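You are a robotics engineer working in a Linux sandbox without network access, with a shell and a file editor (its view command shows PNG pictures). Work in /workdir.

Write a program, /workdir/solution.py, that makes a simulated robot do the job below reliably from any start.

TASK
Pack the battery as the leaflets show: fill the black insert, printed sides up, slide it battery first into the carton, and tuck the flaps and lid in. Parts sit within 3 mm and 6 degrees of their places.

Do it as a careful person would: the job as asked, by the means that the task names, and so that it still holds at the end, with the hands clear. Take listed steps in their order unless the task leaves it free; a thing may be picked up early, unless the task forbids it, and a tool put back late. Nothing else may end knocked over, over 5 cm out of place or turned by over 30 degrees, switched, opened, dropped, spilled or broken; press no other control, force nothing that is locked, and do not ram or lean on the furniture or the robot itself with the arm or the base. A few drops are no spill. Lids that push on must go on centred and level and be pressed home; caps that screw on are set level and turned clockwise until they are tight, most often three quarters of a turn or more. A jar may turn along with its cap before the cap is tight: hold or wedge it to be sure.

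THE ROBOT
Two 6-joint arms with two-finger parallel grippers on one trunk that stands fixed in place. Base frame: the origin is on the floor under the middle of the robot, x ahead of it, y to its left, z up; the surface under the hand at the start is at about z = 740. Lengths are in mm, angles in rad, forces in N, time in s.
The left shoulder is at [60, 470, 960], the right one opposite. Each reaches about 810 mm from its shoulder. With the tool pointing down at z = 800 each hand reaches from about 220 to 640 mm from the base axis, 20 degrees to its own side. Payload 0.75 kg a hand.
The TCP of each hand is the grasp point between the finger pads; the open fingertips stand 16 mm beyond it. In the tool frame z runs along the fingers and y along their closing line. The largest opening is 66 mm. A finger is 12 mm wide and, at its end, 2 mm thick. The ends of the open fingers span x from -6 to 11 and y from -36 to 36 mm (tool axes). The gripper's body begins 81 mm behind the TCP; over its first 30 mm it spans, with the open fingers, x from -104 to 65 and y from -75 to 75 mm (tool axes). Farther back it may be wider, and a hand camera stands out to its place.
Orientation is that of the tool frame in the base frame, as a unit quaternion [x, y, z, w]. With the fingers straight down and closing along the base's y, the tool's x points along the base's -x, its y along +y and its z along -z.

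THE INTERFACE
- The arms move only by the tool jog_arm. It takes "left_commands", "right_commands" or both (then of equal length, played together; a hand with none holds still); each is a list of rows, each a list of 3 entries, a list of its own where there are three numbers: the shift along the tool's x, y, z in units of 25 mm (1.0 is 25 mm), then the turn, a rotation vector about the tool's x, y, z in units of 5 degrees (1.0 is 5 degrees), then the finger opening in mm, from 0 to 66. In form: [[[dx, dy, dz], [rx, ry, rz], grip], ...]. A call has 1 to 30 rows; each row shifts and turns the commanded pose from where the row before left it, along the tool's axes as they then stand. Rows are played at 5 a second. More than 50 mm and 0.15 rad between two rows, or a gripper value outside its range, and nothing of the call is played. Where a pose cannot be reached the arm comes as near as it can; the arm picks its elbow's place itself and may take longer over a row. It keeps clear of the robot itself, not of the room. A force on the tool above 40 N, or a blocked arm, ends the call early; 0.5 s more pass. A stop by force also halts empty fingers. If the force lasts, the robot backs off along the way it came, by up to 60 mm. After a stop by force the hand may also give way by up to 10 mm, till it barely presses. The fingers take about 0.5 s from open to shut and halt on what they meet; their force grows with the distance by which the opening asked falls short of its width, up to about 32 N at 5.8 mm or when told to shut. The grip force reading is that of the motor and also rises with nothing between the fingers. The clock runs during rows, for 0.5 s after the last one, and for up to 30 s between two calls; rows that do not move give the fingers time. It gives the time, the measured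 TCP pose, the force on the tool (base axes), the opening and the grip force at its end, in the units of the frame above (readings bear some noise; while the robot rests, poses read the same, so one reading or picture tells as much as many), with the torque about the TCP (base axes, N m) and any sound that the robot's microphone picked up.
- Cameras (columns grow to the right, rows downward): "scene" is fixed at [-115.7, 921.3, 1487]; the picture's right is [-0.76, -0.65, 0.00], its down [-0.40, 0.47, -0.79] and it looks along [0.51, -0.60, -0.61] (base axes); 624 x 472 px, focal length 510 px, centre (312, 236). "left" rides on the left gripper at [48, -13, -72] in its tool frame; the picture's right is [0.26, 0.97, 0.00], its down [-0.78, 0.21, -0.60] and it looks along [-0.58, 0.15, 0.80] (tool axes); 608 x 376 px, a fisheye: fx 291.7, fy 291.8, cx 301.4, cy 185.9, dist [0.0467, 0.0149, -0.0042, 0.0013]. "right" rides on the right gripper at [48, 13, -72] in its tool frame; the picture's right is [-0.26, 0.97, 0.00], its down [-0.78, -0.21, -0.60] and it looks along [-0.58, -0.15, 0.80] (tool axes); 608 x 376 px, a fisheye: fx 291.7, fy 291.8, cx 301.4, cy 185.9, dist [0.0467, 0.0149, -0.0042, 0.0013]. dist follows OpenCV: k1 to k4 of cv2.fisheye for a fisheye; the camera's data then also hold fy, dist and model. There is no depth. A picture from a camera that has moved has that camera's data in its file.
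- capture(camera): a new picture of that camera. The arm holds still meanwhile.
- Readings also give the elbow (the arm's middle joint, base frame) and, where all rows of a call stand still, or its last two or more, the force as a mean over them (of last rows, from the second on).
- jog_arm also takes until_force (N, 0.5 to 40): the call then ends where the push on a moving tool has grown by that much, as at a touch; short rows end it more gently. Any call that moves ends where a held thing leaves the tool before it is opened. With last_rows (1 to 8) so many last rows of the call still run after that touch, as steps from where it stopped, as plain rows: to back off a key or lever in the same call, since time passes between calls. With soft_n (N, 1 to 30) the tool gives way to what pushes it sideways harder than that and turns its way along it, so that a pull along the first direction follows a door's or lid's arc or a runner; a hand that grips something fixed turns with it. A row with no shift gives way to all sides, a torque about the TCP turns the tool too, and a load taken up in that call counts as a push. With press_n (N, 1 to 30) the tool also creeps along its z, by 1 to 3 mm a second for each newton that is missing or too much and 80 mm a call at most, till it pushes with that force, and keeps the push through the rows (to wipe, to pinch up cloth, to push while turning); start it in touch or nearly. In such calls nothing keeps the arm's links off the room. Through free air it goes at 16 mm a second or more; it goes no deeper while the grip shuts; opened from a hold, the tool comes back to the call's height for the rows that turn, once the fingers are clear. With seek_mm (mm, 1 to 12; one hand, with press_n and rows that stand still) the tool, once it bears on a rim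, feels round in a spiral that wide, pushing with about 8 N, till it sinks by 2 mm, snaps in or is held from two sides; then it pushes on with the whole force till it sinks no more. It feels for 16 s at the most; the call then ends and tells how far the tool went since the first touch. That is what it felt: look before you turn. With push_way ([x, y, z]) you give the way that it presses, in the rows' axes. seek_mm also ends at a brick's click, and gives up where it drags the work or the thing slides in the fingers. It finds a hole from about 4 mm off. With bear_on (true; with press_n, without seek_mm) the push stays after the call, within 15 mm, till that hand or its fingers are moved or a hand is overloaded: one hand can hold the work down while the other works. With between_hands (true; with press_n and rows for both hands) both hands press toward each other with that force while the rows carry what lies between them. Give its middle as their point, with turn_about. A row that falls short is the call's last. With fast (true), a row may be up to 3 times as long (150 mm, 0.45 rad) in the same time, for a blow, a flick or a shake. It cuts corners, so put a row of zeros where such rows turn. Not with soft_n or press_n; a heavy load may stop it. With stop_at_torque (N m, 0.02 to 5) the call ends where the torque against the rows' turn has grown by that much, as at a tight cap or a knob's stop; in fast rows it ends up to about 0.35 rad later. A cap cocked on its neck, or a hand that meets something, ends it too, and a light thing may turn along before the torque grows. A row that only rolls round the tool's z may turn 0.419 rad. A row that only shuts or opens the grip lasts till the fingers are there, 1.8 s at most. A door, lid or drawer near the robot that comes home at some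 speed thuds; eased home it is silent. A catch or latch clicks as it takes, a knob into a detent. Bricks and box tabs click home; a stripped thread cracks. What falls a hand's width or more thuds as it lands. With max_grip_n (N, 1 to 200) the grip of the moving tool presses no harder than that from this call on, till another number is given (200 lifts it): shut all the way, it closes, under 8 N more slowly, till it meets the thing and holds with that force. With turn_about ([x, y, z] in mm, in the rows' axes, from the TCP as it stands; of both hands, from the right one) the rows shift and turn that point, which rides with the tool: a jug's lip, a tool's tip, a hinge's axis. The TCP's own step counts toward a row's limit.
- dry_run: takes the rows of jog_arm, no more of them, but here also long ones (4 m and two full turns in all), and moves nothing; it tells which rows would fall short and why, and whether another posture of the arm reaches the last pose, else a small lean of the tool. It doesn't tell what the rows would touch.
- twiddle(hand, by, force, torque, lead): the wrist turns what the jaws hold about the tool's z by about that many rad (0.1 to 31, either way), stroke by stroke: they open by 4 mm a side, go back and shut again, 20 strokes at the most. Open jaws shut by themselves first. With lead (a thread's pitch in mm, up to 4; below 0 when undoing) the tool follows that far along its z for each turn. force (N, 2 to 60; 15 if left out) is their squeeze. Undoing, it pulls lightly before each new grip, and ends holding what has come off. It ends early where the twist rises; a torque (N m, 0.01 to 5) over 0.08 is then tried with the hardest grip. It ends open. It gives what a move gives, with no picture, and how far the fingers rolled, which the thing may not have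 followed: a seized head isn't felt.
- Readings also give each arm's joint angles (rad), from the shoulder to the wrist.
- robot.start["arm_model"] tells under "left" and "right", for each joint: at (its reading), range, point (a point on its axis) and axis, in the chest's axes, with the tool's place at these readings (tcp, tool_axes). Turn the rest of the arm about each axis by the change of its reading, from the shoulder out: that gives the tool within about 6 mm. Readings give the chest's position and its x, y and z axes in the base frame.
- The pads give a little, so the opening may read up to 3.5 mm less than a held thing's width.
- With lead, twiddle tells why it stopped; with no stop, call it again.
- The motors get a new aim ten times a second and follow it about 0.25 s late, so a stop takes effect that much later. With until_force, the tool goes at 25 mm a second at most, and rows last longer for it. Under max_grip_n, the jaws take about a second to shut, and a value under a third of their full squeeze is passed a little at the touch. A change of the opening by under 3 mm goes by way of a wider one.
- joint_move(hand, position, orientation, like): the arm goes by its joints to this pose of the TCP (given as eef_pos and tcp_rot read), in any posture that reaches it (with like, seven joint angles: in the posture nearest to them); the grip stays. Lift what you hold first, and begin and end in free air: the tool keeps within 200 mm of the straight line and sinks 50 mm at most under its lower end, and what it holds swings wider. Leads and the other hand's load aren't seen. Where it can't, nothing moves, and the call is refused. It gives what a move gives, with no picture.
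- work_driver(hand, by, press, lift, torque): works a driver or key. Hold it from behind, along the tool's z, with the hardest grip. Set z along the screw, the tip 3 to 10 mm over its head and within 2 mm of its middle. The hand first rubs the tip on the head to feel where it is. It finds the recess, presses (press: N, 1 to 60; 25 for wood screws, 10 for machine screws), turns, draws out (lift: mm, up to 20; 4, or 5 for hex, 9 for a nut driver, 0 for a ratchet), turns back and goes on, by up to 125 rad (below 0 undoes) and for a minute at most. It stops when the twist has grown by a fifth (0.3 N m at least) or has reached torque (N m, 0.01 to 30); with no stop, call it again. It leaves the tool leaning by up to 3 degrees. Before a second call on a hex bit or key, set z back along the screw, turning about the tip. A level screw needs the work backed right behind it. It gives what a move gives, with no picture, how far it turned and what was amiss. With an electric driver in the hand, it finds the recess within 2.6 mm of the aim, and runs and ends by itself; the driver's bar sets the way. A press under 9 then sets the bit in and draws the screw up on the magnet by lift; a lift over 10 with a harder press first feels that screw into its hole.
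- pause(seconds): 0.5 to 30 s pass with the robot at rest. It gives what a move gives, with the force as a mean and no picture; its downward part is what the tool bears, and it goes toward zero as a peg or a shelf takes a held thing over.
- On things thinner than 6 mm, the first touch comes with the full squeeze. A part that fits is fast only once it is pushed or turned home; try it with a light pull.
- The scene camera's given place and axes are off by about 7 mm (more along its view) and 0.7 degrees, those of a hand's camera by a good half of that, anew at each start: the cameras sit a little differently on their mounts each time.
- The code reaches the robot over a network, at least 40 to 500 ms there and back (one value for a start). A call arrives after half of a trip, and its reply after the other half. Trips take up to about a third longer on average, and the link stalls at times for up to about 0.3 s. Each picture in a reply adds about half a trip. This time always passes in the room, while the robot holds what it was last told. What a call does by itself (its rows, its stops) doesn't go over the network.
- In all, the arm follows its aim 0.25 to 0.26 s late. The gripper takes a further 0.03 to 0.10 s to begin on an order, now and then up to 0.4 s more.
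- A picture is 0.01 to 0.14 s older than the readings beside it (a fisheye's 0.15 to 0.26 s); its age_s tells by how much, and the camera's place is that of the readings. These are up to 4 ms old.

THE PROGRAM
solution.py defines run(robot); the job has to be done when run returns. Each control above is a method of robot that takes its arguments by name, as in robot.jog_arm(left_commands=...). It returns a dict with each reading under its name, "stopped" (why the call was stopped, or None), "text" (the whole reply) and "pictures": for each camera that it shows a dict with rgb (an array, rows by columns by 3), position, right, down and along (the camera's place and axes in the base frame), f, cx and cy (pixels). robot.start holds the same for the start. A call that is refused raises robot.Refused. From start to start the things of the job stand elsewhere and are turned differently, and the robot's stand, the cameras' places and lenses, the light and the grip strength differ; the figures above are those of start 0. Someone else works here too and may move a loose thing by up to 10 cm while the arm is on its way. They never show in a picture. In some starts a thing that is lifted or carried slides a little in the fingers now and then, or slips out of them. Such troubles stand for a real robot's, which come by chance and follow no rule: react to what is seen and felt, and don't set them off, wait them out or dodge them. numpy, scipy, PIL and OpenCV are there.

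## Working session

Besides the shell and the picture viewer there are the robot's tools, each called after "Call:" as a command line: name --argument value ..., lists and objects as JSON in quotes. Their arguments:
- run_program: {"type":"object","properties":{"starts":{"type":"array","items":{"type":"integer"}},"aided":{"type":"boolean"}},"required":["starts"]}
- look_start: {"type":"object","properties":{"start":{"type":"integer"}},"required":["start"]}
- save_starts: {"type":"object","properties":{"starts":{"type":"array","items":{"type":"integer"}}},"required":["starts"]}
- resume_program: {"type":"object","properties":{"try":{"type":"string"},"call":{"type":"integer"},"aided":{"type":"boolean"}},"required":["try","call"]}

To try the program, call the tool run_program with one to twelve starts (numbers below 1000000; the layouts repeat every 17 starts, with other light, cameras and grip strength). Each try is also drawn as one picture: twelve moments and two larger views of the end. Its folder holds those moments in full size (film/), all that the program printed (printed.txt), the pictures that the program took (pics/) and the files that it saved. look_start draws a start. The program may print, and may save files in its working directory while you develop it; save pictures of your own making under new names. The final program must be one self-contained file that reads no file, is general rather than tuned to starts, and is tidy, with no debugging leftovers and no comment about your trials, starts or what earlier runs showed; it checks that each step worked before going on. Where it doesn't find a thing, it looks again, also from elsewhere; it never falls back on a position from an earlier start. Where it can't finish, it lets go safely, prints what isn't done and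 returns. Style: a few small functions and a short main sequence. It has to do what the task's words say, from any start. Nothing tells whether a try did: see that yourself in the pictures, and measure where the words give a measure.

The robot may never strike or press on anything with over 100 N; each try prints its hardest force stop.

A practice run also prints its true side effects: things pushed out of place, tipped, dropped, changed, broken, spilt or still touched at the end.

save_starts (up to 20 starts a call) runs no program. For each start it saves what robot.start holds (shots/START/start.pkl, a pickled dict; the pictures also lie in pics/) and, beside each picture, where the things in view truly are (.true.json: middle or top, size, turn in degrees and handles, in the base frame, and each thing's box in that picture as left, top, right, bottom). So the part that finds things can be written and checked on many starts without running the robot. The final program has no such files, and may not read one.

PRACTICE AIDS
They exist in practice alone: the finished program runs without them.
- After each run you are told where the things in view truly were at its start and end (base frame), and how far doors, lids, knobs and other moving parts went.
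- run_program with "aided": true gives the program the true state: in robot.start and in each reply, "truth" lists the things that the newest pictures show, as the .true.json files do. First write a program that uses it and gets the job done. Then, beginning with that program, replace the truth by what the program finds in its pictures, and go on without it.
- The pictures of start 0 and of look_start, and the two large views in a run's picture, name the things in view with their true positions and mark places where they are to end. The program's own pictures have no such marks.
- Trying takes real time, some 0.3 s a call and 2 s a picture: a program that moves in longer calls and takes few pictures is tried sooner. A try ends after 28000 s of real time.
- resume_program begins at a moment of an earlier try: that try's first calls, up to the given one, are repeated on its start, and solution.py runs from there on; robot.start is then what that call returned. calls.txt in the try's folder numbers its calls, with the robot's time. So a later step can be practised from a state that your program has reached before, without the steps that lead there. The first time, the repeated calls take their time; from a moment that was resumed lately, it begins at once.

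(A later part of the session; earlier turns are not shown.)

```bash
cd /workdir; cat src/a_core.py src/b_arm.py src/c_shapes.py
```

```text
"""Packs a phone battery: fills the insert, slides it into the carton and shuts the carton.

Poses are 4x4 matrices in mm; their angles are in degrees, the joints' in rad. A hand's frame
lies midway between its fingertips, with z up along the fingers, y along their closing line
and the camera on the -x side. A thing's frame lies in the middle of its underside.
"""
import itertools
from collections import namedtuple
from contextlib import suppress

import cv2
import numpy as np
from numpy.linalg import inv, norm
from scipy.signal import fftconvolve
from scipy.spatial.transform import Rotation


class Trouble(Exception):
    """A step that could not be done."""


# ---------------------------------------------------------------- poses

def pose(x=0, y=0, z=0, roll=0, pitch=0, yaw=0):
    T = np.eye(4)
    T[:3, :3] = Rotation.from_euler("xyz", [roll, pitch, yaw], degrees=True).as_matrix()
    T[:3, 3] = x, y, z
    return T


def motion(twist):
    """The pose of a shift and a rotation vector."""
    T = np.eye(4)
    T[:3, :3] = Rotation.from_rotvec(twist[3:], degrees=True).as_matrix()
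    T[:3, 3] = twist[:3]
    return T


def between(A, B):
    """The shift and rotation vector that lead from pose A to pose B, in A's axes."""
    T = inv(A) @ B
    return np.r_[T[:3, 3], Rotation.from_matrix(T[:3, :3]).as_rotvec(degrees=True)]


def apply(T, points):
    return np.asarray(points, float) @ T[:3, :3].T + T[:3, 3]


def heading(T):
    return np.degrees(np.arctan2(T[1, 0], T[0, 0]))


def up(T, height):
    return pose(z=height) @ T


# ---------------------------------------------------------------- the arms' geometry

SIDE = {"left": 1, "right": -1}
UPPER_ARM, FOREARM = np.array([59.55, 0, 300]), 300
JOINTS = [((0, 0, 0), 2), ((0, 0, 0), 1), (UPPER_ARM, 1), ((FOREARM, 0, 0), 0), ((0, 0, 0), 1), ((0, 0, 0), 0)]
LOWEST, HIGHEST = np.array([[-2.9, -1.7, -1.15, -2.9, .12, -3], [2.9, 1.18, 1.48, 2.9, 2.16, 3]])
TIPS = pose(215.8, 0, -3.1, pitch=-90)      # the hand's frame, from the wrist
TCP = pose(3.1, 0, 16, pitch=180)           # the robot's tool frame, from the hand's


def shoulder(side):
    return pose(60, 470 * SIDE[side], 960)


def links(side, q):
    """The frames of the six joints and, last, of the hand."""
    frames = [shoulder(side)]
    for (place, axis), angle in zip(JOINTS, q):
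        frames.append(frames[-1] @ motion(np.r_[place, np.eye(3)[axis] * np.degrees(angle)]))
    return frames[1:] + [frames[-1] @ TIPS]


def joints(side, hand):
    """The joint angles of a hand pose; beyond reach the arm is stretched toward it."""
    wrist = inv(shoulder(side)) @ hand @ inv(TIPS)
    x, y, z = wrist[:3, 3]
    waist, out, span, upper = np.arctan2(y, x), np.hypot(x, y), norm([x, y, z]), norm(UPPER_ARM)
    rise = np.arctan2(z, out) + np.arccos(min((upper**2 + span**2 - FOREARM**2) / (2 * upper * span), 1))
    lift = np.arctan2(UPPER_ARM[2], UPPER_ARM[0]) - rise
    droop = -np.arctan2(z - upper * np.sin(rise), out - upper * np.cos(rise))
    M = Rotation.from_euler("ZY", [waist, droop]).as_matrix().T @ wrist[:3, :3]
    return np.array([waist, lift, droop - lift, np.arctan2(M[1, 0], -M[2, 0]),
                     np.arccos(np.clip(M[0, 0], -1, 1)), np.arctan2(M[0, 1], M[0, 2])])


def jacobian(side, q, frame):
    """How a frame that rides on the hand moves, in its own axes, for each joint."""
    columns = []
    for link, (_, axis) in zip(links(side, q), JOINTS):
        seen = inv(frame) @ link
        columns.append(np.r_[np.cross(seen[:3, 3], seen[:3, axis]), np.degrees(seen[:3, axis])])
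    return np.array(columns).T


def sag_and_friction(side, q):
    """How far each joint's aim must lead it to bear the arm's weight, and to get it moving."""
    frames = links(side, q)
    lever = np.array([[np.cross(link[:3, axis], frames[k][:3, 3] - link[:3, 3])[2] for k in (2, 3, 6)]
                      for link, (_, axis) in zip(frames, JOINTS)])
    weight = np.array([[0, 0, 0], [.014, .027, .011], [0, .008, .0245], [0, 0, .022], [0, 0, .022], [0, 0, 0]])
    sag = (lever * weight).sum(1)
    return sag / 1000, np.array([4.5, 1.6 + .53 * abs(sag[1]), 5.8, .5, .5, 3.5]) / 1000


# ---------------------------------------------------------------- moving

class Arm:
    """One arm. Its joints read off by `offsets`, which the pictures correct as the job goes on."""

    def __init__(self, robot, side):
        self.robot, self.side, s = robot, side, SIDE[side]
        self.offsets = np.zeros(6)
        self.trim = np.zeros((2, 6))
        self.camera = TCP @ pose(48, -12.8 * s, -71.8)
        self.camera[:3, :3] = TCP[:3, :3] @ Rotation.from_matrix(np.transpose(
            [[.2562 * s, .9666, 0], [-.7755, .2056 * s, -.5968], [-.577, .1527 * s, .8024]])).as_matrix()
        self.camera_doubt = np.diag([3, 3, 4, .25, .25, .25]) ** 2
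        self.grip, self.travel, self.calibrated = 66, 0, side == "left"
        self.load, self.hold = None, None           # the thing in the hand, and its pose there
        self.read(robot.start)
        self.aim = self.q

    def read(self, reply):
        s = SIDE[self.side]
        angles = np.array(reply[self.side + "_joint angles"])[[0, 1, 3, 4, 5, 6]]
        self.q = angles * [-s, 1, 1, -s, 1, -s] - [0, 0, np.pi / 2, 0, 0, 0]
        self.width = reply[self.side + "_gripper_width"]

    def correct(self, change):
        self.offsets = self.offsets + change

    @property
    def pose(self):
        return links(self.side, self.q + self.offsets)[-1]

    def solve(self, target):
        return joints(self.side, target) - self.offsets

    def slack(self, *targets):
        """How far the joints stay from their ends at these poses; below zero one is out of reach."""
        q = np.array([self.solve(target) for target in targets])
        return np.minimum(q - LOWEST, HIGHEST - q).min()

    def jump(self, target):
        """Go through free air by the joints; this also sets the robot's aim to a known pose."""
        self.aim = self.solve(target)
        tool = links(self.side, self.aim)[-1] @ TCP
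        self.travel += norm(between(self.pose, target)[:3])
        self.read(self.robot.joint_move(hand=self.side, position=tool[:3, 3].tolist(),
                                        orientation=Rotation.from_matrix(tool[:3, :3]).as_quat().tolist()))

    def send(self, aims, **options):
        """Play joint aims as rows, with more rows where a step is too long."""
        tools = [links(self.side, self.aim)[-1] @ TCP]
        for aim in aims:
            size = norm(between(tools[-1], links(self.side, aim)[-1] @ TCP) / [40, 40, 40, 7.5, 7.5, 7.5])
            tools += [links(self.side, q)[-1] @ TCP for q in np.linspace(self.aim, aim, 2 + int(size))[1:]]
            self.aim = aim
        steps = [between(a, b) for a, b in zip(tools, tools[1:])]
        rows = [[(step[:3] / 25).tolist(), (step[3:] / 5).tolist(), self.grip] for step in steps]
        for chunk in np.array_split(np.arange(len(rows)), 1 + (len(rows) - 1) // 30):
            reply = self.robot.jog_arm(**{self.side + "_commands": [rows[i] for i in chunk]}, **options)
            self.read(reply)
            if reply["stopped"] or "out of reach" in reply["text"]:
                self.aim = self.q + sag_and_friction(self.side, self.q)[0]
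                raise Trouble("the arm was stopped: %s" % (reply["stopped"] or "out of reach"))

    def follow(self, path, free=True):
        """Go through joint readings, each joint led by its sag and friction, and end at ease."""
        aims, at, way = [], self.q, np.zeros(6)
        for q in path:
            way = np.where(abs(q - at) > 6e-4, np.sign(q - at), way)
            at = np.where(abs(q - at) > 6e-4, q, at)
            sag, friction = sag_and_friction(self.side, q)
            aims.append(q + sag + self.trim[0] + way * (friction + self.trim[1]))
        self.send(aims + 2 * aims[-1:] + [q + sag + self.trim[0]])
        miss = np.clip(path[-1] - self.q, -.01, .01) * free
        self.trim = np.clip(self.trim + [.2 * miss * abs(way), .04 * miss * way], [[-.005], [-.002]], [[.005], [.002]])

    def move(self, *targets, step=25, free=True):
        """Move the fingertips in straight lines, by about `step` mm a row."""
        if self.slack(*targets) < -.02:
            raise Trouble("a place is out of the arm's reach")
        path, start = [self.q], self.pose
        for target in targets:
            first, last = path[-1] + self.offsets, joints(self.side, target)
            length = max(norm(between(start, target)[:3]), 220 * abs(last - first).max())
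            for share in .5 - .5 * np.cos(np.linspace(0, np.pi, 2 + int(1.4 * length / step))[1:]):
                hand = links(self.side, first + share * (last - first))[-1]
                hand[:3, 3] = start[:3, 3] + share * (target - start)[:3, 3]
                path.append(self.solve(hand).clip(LOWEST, HIGHEST))
            start, self.travel = target, self.travel + length
        self.follow(path[1:], free)

    def settle(self, target, within=.3):
        """Bring the fingertips to a place: to its height with the whole arm, the rest of the way with the wrist."""
        for _ in range(8):
            if (abs(target - self.pose)[:3, 3] < [2, 2, .6]).all() and norm(between(target, self.pose)[3:]) < .8:
                break
            self.follow([self.solve(target)])
        if norm((target - self.pose)[:3, 3]) > 5:
            raise Trouble("the hand has met something")
        for _ in range(5):
            miss = (target - self.pose)[:2, 3]
            if abs(miss).max() < within:
                break
            sway = (self.pose[:3, :3] @ jacobian(self.side, self.q, self.pose)[:3])[:2, 3:5]
            self.send([self.aim + np.r_[0, 0, 0, np.linalg.solve(sway, miss), 0]])

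    def holds(self):
        """Whether something keeps the fingers from shutting as far as they were told."""
        self.send([self.aim] * 3)
        return self.width > self.grip + 2

    def fingers(self, opening, force=200, rows=3):
        self.grip = float(np.clip(opening, 0, 66))
        self.send([self.aim] * rows, max_grip_n=force)


# ---------------------------------------------------------------- what the things look like

RED, GREEN, BLUE, MAT_HUE = np.eye(4)               # the layers of a picture in which edges are sought
GREENER, YELLOWER, BRIGHTER = (GREEN - RED / 2 - BLUE / 2) / 45, (RED - BLUE) / 50, (RED + GREEN + BLUE) / 150
MAT, PLATE, WHITE, BLACK = (60, 135, 75), (185, 188, 188), (225, 225, 225), (35, 35, 38)


def edge(a, b, contrast, facing=(0, 0, 1), gap=3):
    """Points along an edge. To its right, the colour grows along `contrast`; it shows toward `facing`."""
    a, b = np.array(a, float), np.array(b, float)
    count = max(2, int(norm(b - a) / gap))
    return np.array([np.r_[a + share * (b - a), (b - a) / norm(b - a), contrast, facing]
                     for share in (np.arange(count) + .5) / count])


def frame(box, z, contrast, side=0, lean=1, corner=1, gap=3):
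    """The four edges of a level rectangle; they show from outside (side 1), inside (-1) or above (0)."""
    x0, x1, y0, y1 = box
    corners = np.array([[x0, y0, z], [x1, y0, z], [x1, y1, z], [x0, y1, z]], float)
    edges = []
    for a, b in zip(corners, np.roll(corners, -1, 0)):
        along = (b - a) / norm(b - a)
        facing = side * np.cross(along, [0, 0, 1]) + [0, 0, lean]
        edges.append(edge(a + corner * along, b - corner * along, contrast, facing, gap))
    return np.vstack(edges)


def outline(box, height, contrast, corner=1, gap=3):
    """A block's silhouette: its far upper and its near lower edges."""
    return np.vstack([frame(box, height, contrast, -1, 0, corner, gap), frame(box, 0, contrast, 1, 0, corner, gap)])


def within(points, box):
    return ((points[..., :2] > box[::2]) & (points[..., :2] < box[1::2])).all(-1)


def around(x, y, length, width):
    return x - length / 2, x + length / 2, y - width / 2, y + width / 2


class Shape:
    """A kind of thing: its size, outline and marks, a rough drawing to search for, and where its top is higher or lower."""

    def __init__(self, name, size, border, marks, drawing, relief=(), dark=False):
        self.name, self.size, self.drawing = name, np.array(size), drawing
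        self.marks, self.edges = np.vstack(marks or border), np.vstack(border + marks)
        self.on_black = self.marks if dark else self.edges
        self.corners = np.array(list(itertools.product((-.5, .5), (-.5, .5), (0, 1)))) * size
        self.relief = [(around(0, 0, *size[:2]), size[2]), *relief]

    def top(self, points, margin=.8):
        """The height of the top at points, or near them if it is higher there."""
        heights = np.full(len(points), -99.)
        for box, height in self.relief:
            heights[within(points, box + np.array([-1, 1, -1, 1]) * (margin if height >= self.size[2] else -margin))] = height
        return heights


BOOKLET_POCKET, BATTERY_POCKET, SLOT = (20.6, 79.4, -37.7, 37.7), (-84.4, 4, -20.1, 20.1), (-53.6, -26.8, -40.8, 40.8)
RIMS = np.vstack([frame(box, 14, 3 * BRIGHTER, -1, -.2) for box in (BOOKLET_POCKET, BATTERY_POCKET, SLOT)])
BODY = -93.5, 93.5, -50, 50
INSERT = Shape("insert", (187, 100, 14), [frame(BODY, 14, MAT_HUE, corner=8)],
               [RIMS[~within(RIMS, BATTERY_POCKET) & ~within(RIMS, SLOT)]],
               [((-118, 118, -74, 74), MAT), ((-96, 96, -53, 53), (60, 60, 62))],
               [(BOOKLET_POCKET, 7.2), (around(50, 17.5, 51, 29), 4.2), (around(50, -17.5, 51, 29), 4.2), (BATTERY_POCKET, 7.1), (SLOT, 3)])
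REST = Shape("parts rest", (290, 110, 4), [frame((-145, 145, -55, 55), 4, -BRIGHTER, corner=3, gap=6)], [],
             [((-175, 175, -85, 85), MAT), ((-145, 145, -55, 55), PLATE)],
             [(around(*block), 20.5) for block in ((10, 30, 34, 14), (10, -30, 34, 14), (100, 0, 36, 50), (-90, 0, 60, 21))])
BARS = [(-21.3, 10.7, -9.9, -2.6), (-21.3, 10.7, 2.6, 9.9)]
STRIP = Shape("strip pack", (48, 26, 2), [outline((-23.8, 23.8, -12.9, 12.9), 2, GREENER, gap=2)],
              [edge((12.7, -12, 2), (12.7, 12, 2), BRIGHTER / 2, gap=2)] + [frame(bar, 2, -BRIGHTER / 2, gap=2) for bar in BARS],
              [((-24, 24, -13, 13), (90, 50, 160)), ((12.7, 24, -13, 13), (225, 165, 205))] + [(bar, WHITE) for bar in BARS])
TITLE = (-19.1, 18.6, 22.8, 31.3)
BOOKLET = Shape("booklet", (56, 72, 3), [frame((-28, 28, -36, 36), 3, -2 * BRIGHTER, gap=2)], [frame(TITLE, 3, BRIGHTER, gap=2)],
                [((-28, 28, -36, 36), WHITE), (TITLE, (100, 100, 100)), ((-23.5, 20, -28, 19), (190, 190, 190))])
RATING = -38.4, -.2, 6.3, 14.4
CELL, BOARD = outline((-42.5, 45, -18.2, 18.2), 4.6, BRIGHTER, gap=2), outline((0, 42.5, -17.8, 17.8), 3.4, BRIGHTER, gap=2)
BATTERY = Shape("battery", (86, 37, 4.6), [CELL[CELL[:, 0] < 27], BOARD[BOARD[:, 0] > 29]],
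                [frame((-38.3, -19.4, 6.3, 14.5), 4.6, -BRIGHTER, gap=1.5), frame((-16.5, -.1, 6.3, 13.8), 4.6, -BRIGHTER, gap=1.5),
                 edge((-38, -15, 4.6), (-17, -15, 4.6), -2 * BRIGHTER, gap=2), edge((4, -15.2, 4.6), (19, -15.2, 4.6), -2 * BRIGHTER, gap=2),
                 frame((30, 34, -14.7, -7.7), 4.3, -BRIGHTER / 2 - YELLOWER / 2, corner=.5, gap=.7)],
                [((-43, 43, -18.5, 18.5), BLACK), (RATING, (130, 150, 170)), ((30, 43, -15, -7.5), (150, 110, 60)),
                 ((-38, -10, -1.5, 3.5), (80, 85, 90)), ((-38, 17, -10, -3), (55, 55, 60)), ((4, 19, -15, -11.5), (110, 120, 130)),
                 ((-38, -17, -15, -12), (80, 80, 85))], [((29, 45, -20, 20), 3.4)], dark=True)
BARCODE, BAND, TOP = (0, 48, 72, 92.2), (-54.5, 54.5, -99, -85.2), frame((-54.5, 54.5, -99, 99), 20, GREEN / 100, -1, 0, 3)
CARTON = Shape("carton", (109, 198, 20), [TOP[TOP[:, 1] > -83]],
               [frame(BARCODE, 20, -BRIGHTER, gap=1.5), frame(BAND, 20, -.35 * YELLOWER, corner=8)],
               [((-85, 85, -125, 150), MAT), ((-58, 58, -105, 99), (65, 68, 75)), ((-52, 52, 99, 128), WHITE),
                (BAND, (200, 130, 45)), (BARCODE, (170, 170, 170))])


def finger_edges(width):
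    """The edges of the fingers that stand out against the table, in the hand's frame."""
    edges = []
    for side in (1, -1):
        tip, heel, back, knuckle, root = (np.array(
            [[-4.8, 0, -.5], [4.8, 0, .3], [-4.8, 1.54, -.75], [-14.2, 21.6, 46], [24.8, 5.45, 56]])
            + [0, width / 2, 0]) * [1, side, 1]
        for a, b, first, last in ((tip, heel, .1, .9), (back, knuckle, .6, .03), (heel, root, .03, .8)):
            edges.append(edge(a + first * (b - a), a + last * (b - a), side * GREEN / 50, gap=1.6))
    return np.vstack(edges)


def finger_hulls(width):
    points = np.array([[-5, 0, -1], [5, 0, 0], [-5, 1.6, -1], [-14.2, 21.6, 46], [24.8, 5.4, 56], [-14, 5, 46],
                       [-16, 45, 41], [-21, 45, 56], [-21, 5, 56], [28, 6, 86], [3, 45, 86]]) + [0, width / 2, 0]
    return [part * [1, side, 1] for side in (1, -1) for part in (points[:6], points[3:])]
```

```bash
cd /workdir; cat src/d_vision.py src/e_grips.py
```

```text
# ---------------------------------------------------------------- seeing

class View:
    """A picture of a hand's camera, with the parts that the fingers hide."""

    def __init__(self, arm, picture):
        self.arm, self.lens = arm, picture
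        self.rgb = cv2.GaussianBlur(picture["rgb"].astype(np.float32), (0, 0), .7)
        self.layers = np.dstack([self.rgb, tones(self.rgb)[..., 1]]).astype(np.float32)
        self.light = cv2.GaussianBlur(255 * (picture["rgb"] / 255) ** 2.2, (0, 0), .7).astype(np.float32)
        self.clear = np.zeros(self.rgb.shape[:2], np.uint8)
        self.clear[4:-4, 4:-4] = 1

    @property
    def pose(self):
        return self.arm.pose @ self.arm.camera

    def pixels(self, T, points):
        """Where points show that are given in a frame T, which is given in the camera's."""
        points, lens = apply(T, points), self.lens
        out = np.hypot(points[..., 0], points[..., 1]) + 1e-9
        angle = np.arctan2(out, points[..., 2])
        bent = angle * np.polyval([*lens["dist"][::-1], 1], angle**2)
        return points[..., :2] * (bent / out)[..., None] * [lens["f"], lens["fy"]] + [lens["cx"], lens["cy"]]

    def hide(self, T, corners):
        points = np.array([a + share * (b - a) for a in corners for b in corners for share in (0, .25, .5)])
        hull = cv2.convexHull(self.pixels(T, points).astype(np.int32))
        cv2.fillConvexPoly(self.clear, hull, 0)
        cv2.polylines(self.clear, [hull], True, 0, 7)

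    def sample(self, image, pixels):
        pixels = pixels.astype(np.float32)
        return cv2.remap(image, pixels[..., 0], pixels[..., 1], cv2.INTER_LINEAR)

    def colours(self, frame, points):
        """The colours at points that are given in a frame."""
        return self.sample(self.rgb, self.pixels(inv(self.pose) @ frame, points))

    def feel_edges(self, T, edges, radius):
        """Search across each edge point: gives its pixel, its normal, the way to the edge, and whether it shows."""
        points, along, contrast, facing = np.split(edges, [3, 6, 10], axis=1)
        at = self.pixels(T, points)
        normal = (self.pixels(T, points + .1 * along) - at)[:, ::-1] * [-1, 1]
        normal /= norm(normal, axis=1, keepdims=True)
        steps = np.arange(-radius - 1, radius + 1.1, .5)
        line = at[:, None] + steps[:, None] * normal[:, None]
        clear = self.sample(self.clear, line)
        layers, light = (np.gradient(self.sample(image, line), .5, axis=1) * clear[..., None] for image in (self.layers, self.light))
        slope, fine = (layers * contrast[:, None]).sum(2), (light * contrast[:, None, :3]).sum(2)
        by_hue = contrast[:, 3] > 0
        slope[by_hue] += (layers[by_hue] @ BRIGHTER / 2).clip(0)
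        fine[by_hue] = norm(layers[by_hue, :, :3], axis=2)
        best = (np.minimum(slope, .3 + .1 * slope) * (1 - .4 * (steps / radius)**2)).argmax(1)
        way, peak = steps[best], slope[np.arange(len(at)), best]
        for _ in range(3):
            weight = fine.clip(0)**2 * np.exp(-(steps - way[:, None])**2 / 3) + 1e-9
            way = weight @ steps / weight.sum(1)
        shows = (((inv(T)[:3, 3] - points) * facing).sum(1) > 0) & (clear[:, len(steps) // 2] > 0)
        return at, normal, np.where(peak > .06, way, 99), shows

    def descend(self, T, edges, doubt, radius, twist):
        """Fit a pose to the edges within so many pixels: gives the motion to it and how well that is known."""
        for radius in [*np.geomspace(radius, 2, 6).round(), 2]:
            at, normal, way, shows = self.feel_edges(T @ motion(twist), edges, radius)
            slopes = np.array([((self.pixels(T @ motion(twist + step), edges[:, :3]) - at) * normal).sum(1) * 100
                               for step in np.eye(6) / 100]).T
            step = np.zeros(6)
            for spread in np.geomspace(radius / 2, max(radius / 6, .6), 6):
                weight = shows / (1 + ((way - slopes @ step) / spread)**2)**2 / max(1, spread)**2
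                known = slopes.T @ (slopes * weight[:, None])
                step = np.linalg.solve(known + inv(doubt), slopes.T @ (weight * way) - inv(doubt) @ twist)
            twist = twist + step
        return twist, known

    def align(self, T, edges, doubt, reach, least, start=np.zeros(6)):
        """The best fit from a start and from `reach` mm around it: its agreement, its motion, and what it tells."""
        fits, expected = [], min(least, self.feel_edges(T @ motion(start), edges, 2)[3].sum())
        for x, y, share in ((0, 0, .1), (0, 0, 1), (0, 0, .4), (1, 0, .7), (-1, 0, .7), (0, 1, .7), (0, -1, .7)):
            radius = 2 + share * reach * 290 / norm(T[:3, 3])
            twist, known = self.descend(T, edges, doubt, radius, start + [x * reach, y * reach, 0, 0, 0, 0])
            fits.append((self.agreement(T @ motion(twist), edges, max(expected, least / 2)), twist, known))
            if fits[-1][0] > .93:
                break
        _, twist, known = max(fits, key=lambda fit: fit[0])
        return self.agreement(T @ motion(twist), edges, least), twist, known

    def agreement(self, T, edges, least=1):
        """The share of the edge points in view, so many at the least, that the picture bears out along and across."""
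        near = max(1, 160 / norm(T[:3, 3]))
        *_, way, shows = self.feel_edges(T, edges, round(2 * near))
        met, along = shows & (abs(way) < 1.3 * near), abs(edges[:, 3]) > .7
        return min(met.sum() / max(shows.sum(), least), *[(met[some].sum() + 8) / (shows[some].sum() + 8) for some in (along, ~along)])

    def share(self, T, shape, margin=0):
        """How much of a thing's top, and of a margin around it, is in clear view."""
        top = (grid(3, 1 / 6) + [0, 0, 1]) * (shape.size + [2 * margin, 2 * margin, 0])
        return self.sample(self.clear, self.pixels(T, top)).mean()

    def candidates(self, shape, middle, reach, count=6):
        """The poses within reach of a place at which the picture, seen from above, is most like the shape's drawing."""
        scale = max(shape.size) / 32
        half = int(max(np.hypot(box[1], box[3]) for box, _ in shape.drawing) / scale) + 2
        span, yaws = int(reach / scale), np.arange(0, 360, 6)
        pixels = self.pixels(inv(self.pose) @ pose(*middle + [0, 0, shape.size[2]]), grid(half + span, scale))
        image, clear = tones(self.sample(self.rgb, pixels)), self.sample(self.clear, pixels)[..., None]
        scores = np.array([likeness(image, clear, shape, apply(pose(yaw=-yaw), grid(half, scale))) for yaw in yaws])
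        found = []
        while scores.max() > .4 and len(found) < count:
            turn, row, column = np.unravel_index(scores.argmax(), scores.shape)
            found.append(pose(*middle + grid(span, scale)[row, column], yaw=yaws[turn]))
            scores[abs((yaws - yaws[turn] + 180) % 360 - 180) < 120, max(row - 8, 0):row + 9, max(column - 8, 0):column + 9] = 0
        return found


def grid(half, scale):
    steps = np.arange(-half, half + 1) * scale
    return np.dstack([*np.meshgrid(steps, steps), np.zeros((len(steps), len(steps)))])


def tones(rgb):
    """Brightness and two hues, of which a shadow changes only the first."""
    return np.log(np.add(rgb, 15) / 115) @ np.array([[1 / 3, -1.5, 1], [1 / 3, 3, 0], [1 / 3, -1.5, -1]])


def likeness(image, clear, shape, points):
    """The correlation of a shape's drawing with an image at each place, over the image's clear parts."""
    def total(a, b):
        return fftconvolve(a.astype(np.float32), b[::-1, ::-1].astype(np.float32), "valid", axes=(0, 1))

    def spread(squares, sums):
        return (squares - sums**2 / count).sum(2).clip(0) + .002 * count[..., 0]

    paint, inside = np.zeros(points.shape), np.zeros((*points.shape[:2], 1))
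    for box, colour in shape.drawing:
        paint[within(points, box)], inside[within(points, box)] = tones(colour), 1
    image, count = image * clear, total(clear, inside).clip(0) + 1
    seen, drawn = total(image, inside), total(clear, paint)
    shared = (total(image, paint) - seen * drawn / count).sum(2) * np.sqrt(count[..., 0] / inside.sum())
    return shared / np.sqrt(spread(total(image**2, inside), seen) * spread(total(clear, paint**2), drawn))


LEVEL = np.diag([15, 15, .5, .15, .15, 8]) ** 2     # the doubt about a thing that lies flat at a known height
ASTRAY = np.diag([15, 15, 8, 8, 8, 8]) ** 2         # and about one that fell or was moved


class Thing:
    """A thing of the job. Its `home` is where it last lay flat, a part's `seat` its place in the insert."""

    def __init__(self, shape, place, seat=None):
        self.shape, self.pose, self.home, self.seat = shape, place, place, seat
        self.doubt, self.lost, self.seated, self.grips_tried = LEVEL, False, False, []

    def lose(self):
        self.doubt, self.lost, self.seated = ASTRAY, True, False

    def correct(self, change):
        self.pose = self.pose @ motion(change)


class Belief:
    """A Kalman filter over the arms' joint offsets and the poses of the things that lie still."""

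    def __init__(self, arms):
        """At first the hands may be turned by some degrees from their readings, but shifted by little."""
        self.members, self.doubt = [], np.zeros((0, 0))
        for arm in arms:
            usual = shoulder(arm.side) @ pose(420, 0, -150)
            shift = jacobian(arm.side, joints(arm.side, usual), usual @ TCP)[:3]
            self.forget(arm, inv(np.eye(6) / .05**2 + shift.T @ shift / 5**2))

    def rows(self, member):
        return np.eye(len(self.doubt))[6 * self.members.index(member):][:6]

    def forget(self, member, doubt):
        if member not in self.members:
            self.members.append(member)
            self.doubt = np.pad(self.doubt, (0, 6))
        rows = self.rows(member)
        others = np.eye(len(self.doubt)) - rows.T @ rows
        self.doubt = others @ self.doubt @ others + rows.T @ doubt @ rows

    def age(self, arm):
        """The offsets hold less well the farther the arm has gone since its last picture."""
        rows = self.rows(arm)
        self.doubt += rows.T @ rows * (.0007**2 + .0001**2 * arm.travel)
        arm.travel = 0

    def link(self, arm, thing):
        """How the thing's pose, as the arm's camera sees it, hangs on the filter's state."""
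        return self.rows(thing) - jacobian(arm.side, arm.q + arm.offsets, thing.pose) @ self.rows(arm)

    def spread(self, arm, place):
        """The doubt that the arm's offsets cast on a pose that its camera sees."""
        slopes = jacobian(arm.side, arm.q + arm.offsets, place) @ self.rows(arm)
        return slopes @ self.doubt @ slopes.T

    def take_in(self, view, thing, twist, known, sure):
        """Correct the arm and the things by a fit. One far from what was expected counts only if it is sure."""
        for moved in (False, True):
            link = self.link(view.arm, thing)
            noise = inv(known + 1e-4 * np.eye(6)) + np.diag([.1, .1, .15, .08, .08, .05])**2
            weight = inv(link @ self.doubt @ link.T + noise)
            if moved or twist @ weight @ twist < 25:
                break
            if not sure:
                return False
            self.forget(thing, thing.doubt)
        gain = self.doubt @ link.T @ weight
        self.doubt = self.doubt - gain @ link @ self.doubt
        for member, change in zip(self.members, (gain @ twist).reshape(-1, 6)):
            member.correct(change)
        return True


# ---------------------------------------------------------------- choosing an arm and a grip

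TABLE, PEDESTALS, FIXTURE = 740, 760.5, 770.5       # the heights at which things lie
PLATFORM = 188, 844                                 # the front and top of the robot's own stand, with a margin
LEAFLETS = 72, .36                                  # how near behind the rest's middle they may stand, and their slope
HAND = np.array([(x, y * side, z) for side in (1, -1) for x, y, z in (
    (-21, 75, 81), (28, 75, 81), (-65, 30, 70), (-45, 30, 70), (60, 25, 97), (118, 25, 111), (-21, 65, 41))])
FINGERTIP = np.vstack([[(-4.8, 0, -.5), (4.8, 0, .3), (-4.8, 3, -.7)], np.linspace((-4.8, 1.6, -.7), (-8.2, 8.8, 16.5), 12),
                       np.linspace((4.8, 3, .3), (10.6, 3.2, 16.5), 4)])
AT_EASE = 15                                        # the most that easy reach counts for
Grip = namedtuple("Grip", "hand awkwardness width opening force")


def grips(middle, pitches, shifts, width, openings, force, awkwardness=0):
    """Grips across the y of a pose, with the hand turned round, set off along the thing, leaning or less open."""
    return [Grip(middle @ pose(yaw=turn) @ pose(shift, 0, 4.8 * abs(np.sin(np.radians(pitch))), pitch=pitch),
                 awkwardness + abs(pitch - 6) * (.25 if pitch >= 0 else .4) + .2 * abs(shift) + (shift < 0) + 3 * (opening < openings[0]),
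                 width, opening, force) for turn in (0, 180) for shift in shifts for pitch in pitches for opening in openings]


LEANS = (-20, -10, 0, 10, 20, 27, 33, 38)
GRIPS = {STRIP: grips(pose(z=-1.2), LEANS, (0, 12, -12), 26, (40, 32), 10) + grips(pose(z=-1.2, yaw=90), LEANS, (0,), 48, (62, 54), 10, 22),
         BOOKLET: grips(pose(z=-1, yaw=90), LEANS, (0, 12, 24, -24), 56, (66, 61), 10),
         BATTERY: grips(pose(z=-.5), LEANS[1:5], (0, 20, -20), 37, (51, 43), 15),
         INSERT: grips(pose(12.3, 0, 9.2, yaw=90), LEANS[:5], (0, 10, -10), 16.6, (26,), 200)}
FULL_GRIPS = grips(pose(12.3, 0, 9.2, yaw=90), (0, 5, 10), (0,), 16.6, (26,), 200)
TAIL_GRIPS = grips(pose(86.5, 0, 9.2, yaw=90), (0, 10, 20), (0,), 14.1, (24,), 200)
RUBS = grips(pose(yaw=90), (0, 10, 20), (0,), 0, (12,), 0) + grips(pose(), (0, 10, 20), (0,), 0, (12,), 0)
CONTENTS = [(STRIP, pose(10, 30, 20.5), pose(50, 17.5, 4.2)), (STRIP, pose(10, -30, 20.5), pose(50, -17.5, 4.2)),
            (BOOKLET, pose(100, 0, 20.5), pose(50, 0, 7.2)), (BATTERY, pose(-90, 0, 20.5), pose(-40.2, 0, 7.1))]


def fingertips(width, opening):
    """The points that the fingertips pass between two widths."""
    return np.vstack([(FINGERTIP + [0, gap / 2, 0]) * [1, side, 1] for gap in np.linspace(width, opening, 4) for side in (1, -1)])


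def ease(arm, hand, rest):
    """How well an arm reaches a pose and the air over it; at -inf it doesn't."""
    x, _, z = apply(hand, HAND).T
    behind = apply(inv(rest.pose) @ hand, HAND)[:, 1]
    room = np.min([np.maximum(x - PLATFORM[0], z - PLATFORM[1]), z - PEDESTALS - 8,
                   LEAFLETS[0] + LEAFLETS[1] * (z - TABLE) - behind + 5])
    slack = arm.slack(hand, up(hand, 35)) if room > 0 else 0
    return min(100 * slack, 8 + room, AT_EASE) if slack > .015 else -np.inf


def apart(a, b, gap):
    """Whether the outlines of two things leave a gap."""
    def box(thing):
        return thing.pose[:2, 3].tolist(), (thing.shape.size[:2] + float(gap)).tolist(), heading(thing.pose)
    return cv2.rotatedRectangleIntersection(box(a), box(b))[0] == cv2.INTERSECT_NONE
```

```bash
cd /workdir; cat src/f_cell.py
```

```text
# ---------------------------------------------------------------- finding, picking and placing

LOOKOUTS = (390, 430), (480, 220), (320, 200), (300, -30), (450, 0), (300, 400), (470, 480), (380, 110)
VANTAGES = [pose(x, y, 940, pitch=32, yaw=90) for x in range(260, 560, 20) for y in range(-100, 560, 20)]
IN_HAND = np.diag([2.5, .4, 1.2, 1, 3, .5]) ** 2
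IN_POCKET = np.diag([3, 3, .05, 3, 3, 3]) ** 2
SEATED = 2.4, 2.4, 3, 3, 3, 5


class Cell:
    """The two arms and what is known of the things around them."""

    def __init__(self, robot):
        self.robot = robot
        self.left, self.right = Arm(robot, "left"), Arm(robot, "right")
        self.belief = Belief([self.left, self.right])
        self.carton = Thing(CARTON, pose(390, 430, FIXTURE))
        self.insert = Thing(INSERT, pose(300, 80, TABLE))
        self.rest = Thing(REST, pose(470, 100, TABLE))
        self.parts = []
        self.right.jump(pose(330, -430, 990))
        self.left.jump(pose(390, 430, 960, pitch=32, yaw=90))

    def look(self, arm):
        """Take a picture; open, empty fingers in it also tell where the camera sits on the hand."""
        view = View(arm, self.robot.capture(camera=arm.side)["pictures"][arm.side])
        unsure = arm.camera_doubt[2, 2] ** .5
        if arm.load is None and arm.width > 30 and unsure > .12:
            twist, known = view.descend(inv(arm.camera), finger_edges(arm.width), arm.camera_doubt, 2 + 6 * unsure, np.zeros(6))
            if view.agreement(inv(arm.camera) @ motion(twist), finger_edges(arm.width)) > .7:
                arm.camera, arm.camera_doubt = inv(motion(twist)) @ arm.camera, inv(inv(arm.camera_doubt) + known)
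        for hull in finger_hulls(arm.width):
            view.hide(inv(arm.camera), hull)
        self.belief.age(arm)
        return view

    def place(self, part):
        return self.insert.pose @ part.seat if part.seated else part.pose

    def on_insert(self, place, margin=0):
        return INSERT.top((inv(self.insert.pose) @ place)[None, :3, 3], margin)[0] > 0

    def clearance(self, points, *but):
        """How high points stand over the table and over the things on it."""
        gaps = [points[:, 2] - TABLE]
        for thing in (self.rest, self.insert, *self.parts):
            if thing in self.belief.members and not thing.lost and thing not in but:
                local = apply(inv(self.place(thing)), points)
                gaps.append(local[:, 2] - thing.shape.top(local))
        return np.min(gaps, axis=0)

    def edges(self, thing, place, marks=False):
        """The edges, or only the marks, that a thing shows at a place."""
        edges = thing.shape.marks if marks else thing.shape.on_black if self.on_insert(place) else thing.shape.edges
        if thing is not self.insert:
            return edges
        return edges[CARTON.top(apply(inv(self.carton.pose) @ place, edges[:, :3])) < 0]

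    def track(self, view, thing, reach=5, start=np.zeros(6)):
        """Correct a thing's pose from a picture; tells whether the thing shows near where it was."""
        T, edges = inv(view.pose) @ thing.pose, self.edges(thing, thing.pose)
        fit, twist, known = view.align(T, edges, thing.doubt + self.belief.spread(view.arm, thing.pose), reach, 45, start)
        return fit > .55 and self.belief.take_in(view, thing, twist, known, view.agreement(T @ motion(twist), edges, 65) > .8)

    def detect(self, view, thing):
        """Where a thing may lie in a picture, best first: how well it fits, how much of it shows, and its pose."""
        found, shape = [], thing.shape
        for place in [thing.pose] + view.candidates(shape, np.r_[view.pose[:2, 3], thing.pose[2, 3]], 170 + shape.size.max() / 2):
            T = inv(view.pose) @ place
            if len(self.edges(thing, place, True)):
                fit, twist, _ = view.align(T, self.edges(thing, place), thing.doubt + self.belief.spread(view.arm, place),
                                           shape.size.max() / 14, 45)
                found.append(((fit + view.agreement(T @ motion(twist), self.edges(thing, place, True), 20)) / 2,
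                              view.share(T @ motion(twist), shape), place @ motion(twist * (thing.doubt.diagonal() > 1))))
        return sorted(found, key=lambda entry: -entry[0])

    def adopt(self, view, thing, place):
        """Take a thing to be at a new place; a stray one that nearly lies flat on something is taken to do so."""
        flat = pose(*place[:3, 3], yaw=heading(place))
        gaps = self.clearance(apply(flat, grid(2, 1 / 5).reshape(-1, 3) * thing.shape.size), thing, *self.parts)
        if thing.lost and place[2, 2] > .998 and abs(gaps.min()) < 4 and gaps[12] < gaps.min() + 1:
            place, thing.doubt = up(flat, -gaps.min()), LEVEL
        thing.pose = place
        self.belief.forget(thing, thing.doubt)
        return self.track(view, thing, 12) and self.track(view, thing)

    def spot(self, view, thing, reach=8):
        """Track a thing, if need be from where a search of the picture finds it nearby."""
        if self.track(view, thing, reach):
            return True
        if view.share(inv(view.pose) @ thing.pose, thing.shape) > .3:
            for fit, _, place in self.detect(view, thing):
                off = between(thing.pose, place)
                if fit > .83 and norm(off[:3]) < 45 and norm(off[3:]) < 20 and self.track(view, thing, 8, off):
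                    return self.track(view, thing)
        return False

    def sight(self, view, thing, reach=8):
        """Correct the pose of a thing that must be in view, near where it was."""
        if not self.spot(view, thing, reach):
            thing.lose()
            raise Trouble("the %s is not where it was" % thing.shape.name)

    def search(self, thing, wanted=lambda place: True):
        """Look for a thing from above: where it was, where something like it shows, and all over; gives the last view."""
        arm, shape, was = self.left, thing.shape, thing.pose
        hints = [was] + [pose(x, y, was[2, 3], yaw=90) for x, y in sorted(LOOKOUTS, key=lambda spot: norm(spot - was[:2, 3]))]
        spots = [spot for spot in VANTAGES if arm.slack(spot) > .1]
        for turn in range(14):
            view = self.look(arm)
            for other in (self.carton, self.insert, self.rest):
                if other is not thing and other in self.belief.members and not other.lost:
                    self.spot(view, other, 10)
            found = [entry for entry in self.detect(view, thing) if entry[0] > .73 and wanted(entry[2])]
            for fit, share, place in sorted(found, key=lambda entry: norm((entry[2] - was)[:3, 3]) / 300 - entry[0]):
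                if fit > .84 - .006 * turn and share > .8 and self.adopt(view, thing, place):
                    thing.lost = False
                    return view
                if turn % 3 != 2:
                    hints.insert(0, place)
                    break
            hint = hints.pop(0) if hints else was
            best = max(spots, key=lambda spot: view.share(inv(spot @ arm.camera) @ hint, shape, 20) - norm((spot - hint)[:3, 3]) / 500)
            spots = [spot for spot in spots if norm((spot - best)[:3, 3]) > 30]
            self.travel(arm, best)
        raise Trouble("the %s was not found" % shape.name)

    def calibrate(self, arm):
        """Let an arm that has seen nothing yet look at the insert from two places."""
        spots = [pose(*self.insert.pose[:3, 3] + [0, -30, height], pitch=pitch, yaw=yaw)
                 for height, pitch, yaw in ((180, 32, -90), (110, 20, -50), (110, 32, -90), (140, 38, -110))]
        for spot in [spot for spot in spots if arm.slack(spot) > .05][:2]:
            self.travel(arm, spot)
            self.sight(self.look(arm), self.insert, 10)
        arm.calibrated = True

    def travel(self, arm, target, height=800):
        """Go to a pose through free air; the other arm makes room, and the hand turns where nothing is near."""
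        other = self.right if arm is self.left else self.left
        if other.pose[2, 3] < 980:
            other.move(up(other.pose, max(0, 830 - other.pose[2, 3])), pose(330, 430 * SIDE[other.side], 990))
        start, turns = arm.pose, abs(arm.solve(target)[5] - arm.q[5]) > .6
        if arm.load:
            start[0, 3] += max(0, PLATFORM[0] + 4 - apply(start @ arm.hold, arm.load.shape.corners)[:, 0].min())
        way = [up(T, max(0, (810 if turns else height) - T[2, 3])) for T in (start, target)]
        if turns:
            way[1:1] = [pose(np.clip(T[0, 3], 325, max(325, self.rest.pose[0, 3] - 45)) - T[0, 3]) @ T for T in way]
        arm.move(start, *way, target, step=4 if arm.load is self.insert and self.parts[0].seated else 25)

    def choose(self, thing, ways, *goals):
        """The merit of the best way to take a thing and hold it at its goals, the arm, and the grip."""
        best = -np.inf, None, None
        for way in sorted(ways, key=lambda way: way.awkwardness):
            if AT_EASE - way.awkwardness > best[0]:
                grip = self.fit_in(thing, way)
                for arm, cost in ((self.left, grip.awkwardness), (self.right, grip.awkwardness + 4)):
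                    merit = min(ease(arm, place @ grip.hand, self.rest) for place in (self.place(thing), *goals)) - cost
                    best = max(best, (merit, arm, grip), key=lambda option: option[0])
        return best

    def reach(self, thing, ways, *goals):
        """The best arm, ready for work, and its grip."""
        merit, arm, grip = self.choose(thing, ways, *goals)
        if merit == -np.inf:
            raise Trouble("the %s is out of reach" % thing.shape.name)
        if not arm.calibrated:
            self.calibrate(arm)
        return arm, grip

    def fit_in(self, thing, grip):
        """A grip raised till the fingertips just bear on what is there; that and earlier tries count against it."""
        tips = apply(grip.hand, fingertips(grip.width + 3, grip.opening))
        raised = max(0, -1.2 - self.clearance(apply(self.place(thing), tips)).min())
        misses = grip.force > 0 and tips[:, 2].min() + raised > thing.shape.size[2] - 2.2
        tries = sum(norm(between(grip.hand, hand)) < 14 for hand in thing.grips_tried)
        return grip._replace(hand=up(grip.hand, raised), awkwardness=np.inf if misses else grip.awkwardness + 6 * raised + 4 * tries)

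    def grasp(self, thing, ways, goal):
        """Grip a thing so that it can be brought to its goal; gives the arm."""
        for height in (70, 25) if thing.doubt is LEVEL else (70, 60, 25):
            if height > 50:
                arm, grip = self.reach(thing, ways, goal)
            arm.grip = 66
            self.travel(arm, up(thing.pose @ grip.hand, height), 800 if height > 50 else 0)
            view = self.look(arm)
            if thing.seat is not None and self.on_insert(thing.pose, 30):
                self.track(view, self.insert)
            self.sight(view, thing, height / 6)
        thing.grips_tried.append(grip.hand)
        hand, arm.grip = thing.pose @ self.fit_in(thing, grip).hand, grip.opening
        arm.move(hand @ pose(z=12), hand @ pose(z=4), step=8)
        arm.settle(hand @ pose(z=4), .6)
        arm.move(hand, step=2, free=False)
        arm.fingers(grip.width - 6, grip.force, rows=6)
        arm.load, arm.hold = thing, inv(arm.pose) @ thing.pose
        arm.hold[1, 3] = inv(grip.hand)[1, 3]
        if thing.doubt is LEVEL:
            thing.home = thing.pose
        return arm

    def pick(self, thing, ways, goal):
        arm = self.grasp(thing, ways, goal)
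        arm.move(up(arm.pose, 14), step=8)
        self.check_hold(arm, False)
        return arm

    def check_hold(self, arm, strict=True):
        """See how the hand holds its load; gives the view, with the load left out."""
        view, shape = self.look(arm), arm.load.shape
        if abs(arm.width - arm.grip - 4.5) > 3.5:
            raise Trouble("the %s is not held" % shape.name)
        slopes = np.array([between(arm.hold, motion(step) @ arm.hold) * 100 for step in np.eye(6) / 100]).T
        edges = self.edges(arm.load, arm.pose @ arm.hold) if shape is INSERT else shape.on_black
        fit, twist, _ = view.align(inv(arm.camera) @ arm.hold, edges, slopes @ IN_HAND @ slopes.T, 5, 36)
        if fit > .65:
            arm.hold = arm.hold @ motion(twist)
        elif strict:
            raise Trouble("the %s has turned in the fingers" % shape.name)
        view.hide(inv(arm.camera) @ arm.hold, shape.corners)
        return view

    def release_pose(self, arm, place):
        """The hand's pose for letting go of its load at a place, with the fingertips clear of what is there."""
        hand, but = place @ inv(arm.hold), self.parts if arm.load is self.insert else []
        return up(hand, max(.3, 1 - self.clearance(apply(hand, fingertips(arm.width, arm.width + 5)), arm.load, *but).min()))

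    def release(self, arm, place):
        arm.fingers(arm.width + 5)
        arm.load.pose, arm.load.doubt = place, LEVEL
        self.belief.forget(arm.load, LEVEL)
        arm.load = None
        arm.move(up(arm.pose, 25), step=8)
        arm.fingers(66)

    def put_down(self, arm, place):
        """Set the load down at a free place."""
        self.travel(arm, up(place, 10) @ inv(arm.hold), 790)
        self.check_hold(arm, False)
        arm.move(self.release_pose(arm, place), step=4, free=False)
        self.release(arm, place)

    def rub(self, part, shifts, press):
        """Bear on a part with both fingertips, `press` mm too low, and take it through shifts of the base frame."""
        arm, grip = self.reach(part, RUBS)
        arm.grip = 66
        self.travel(arm, up(self.place(part) @ grip.hand, 35))
        self.sight(self.look(arm), self.insert if part.seated else part)
        hand, arm.grip = self.place(part) @ grip.hand, grip.opening
        arm.move(up(hand, 5), step=8)
        arm.move(up(hand, -press), *[up(shift @ hand, -press) for shift in shifts], step=4, free=False)
        arm.move(up(arm.pose, 35), step=8)
        arm.fingers(66)

    def let_go(self):
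        """Put back what a hand still holds, note where a fallen thing may lie, and draw the hands back."""
        for arm in (self.left, self.right):
            thing = arm.load
            inside = thing and depth(self.carton, arm.pose @ arm.hold) > 0
            if thing and not inside and arm.holds():
                with suppress(Trouble):
                    self.put_down(arm, thing.home)
            if arm.load:
                place, arm.load = arm.pose @ arm.hold, None
                thing.pose = place if inside else pose(*place[:2, 3], TABLE + 8, yaw=heading(place))
                arm.fingers(arm.width + 5)
            if thing:
                thing.lose()
            if arm.pose[2, 3] < 870:
                with suppress(Trouble):
                    arm.move(arm.pose @ pose(z=20), free=False)
                arm.jump(up(arm.pose, 880 - arm.pose[2, 3]))
                arm.fingers(66)
```

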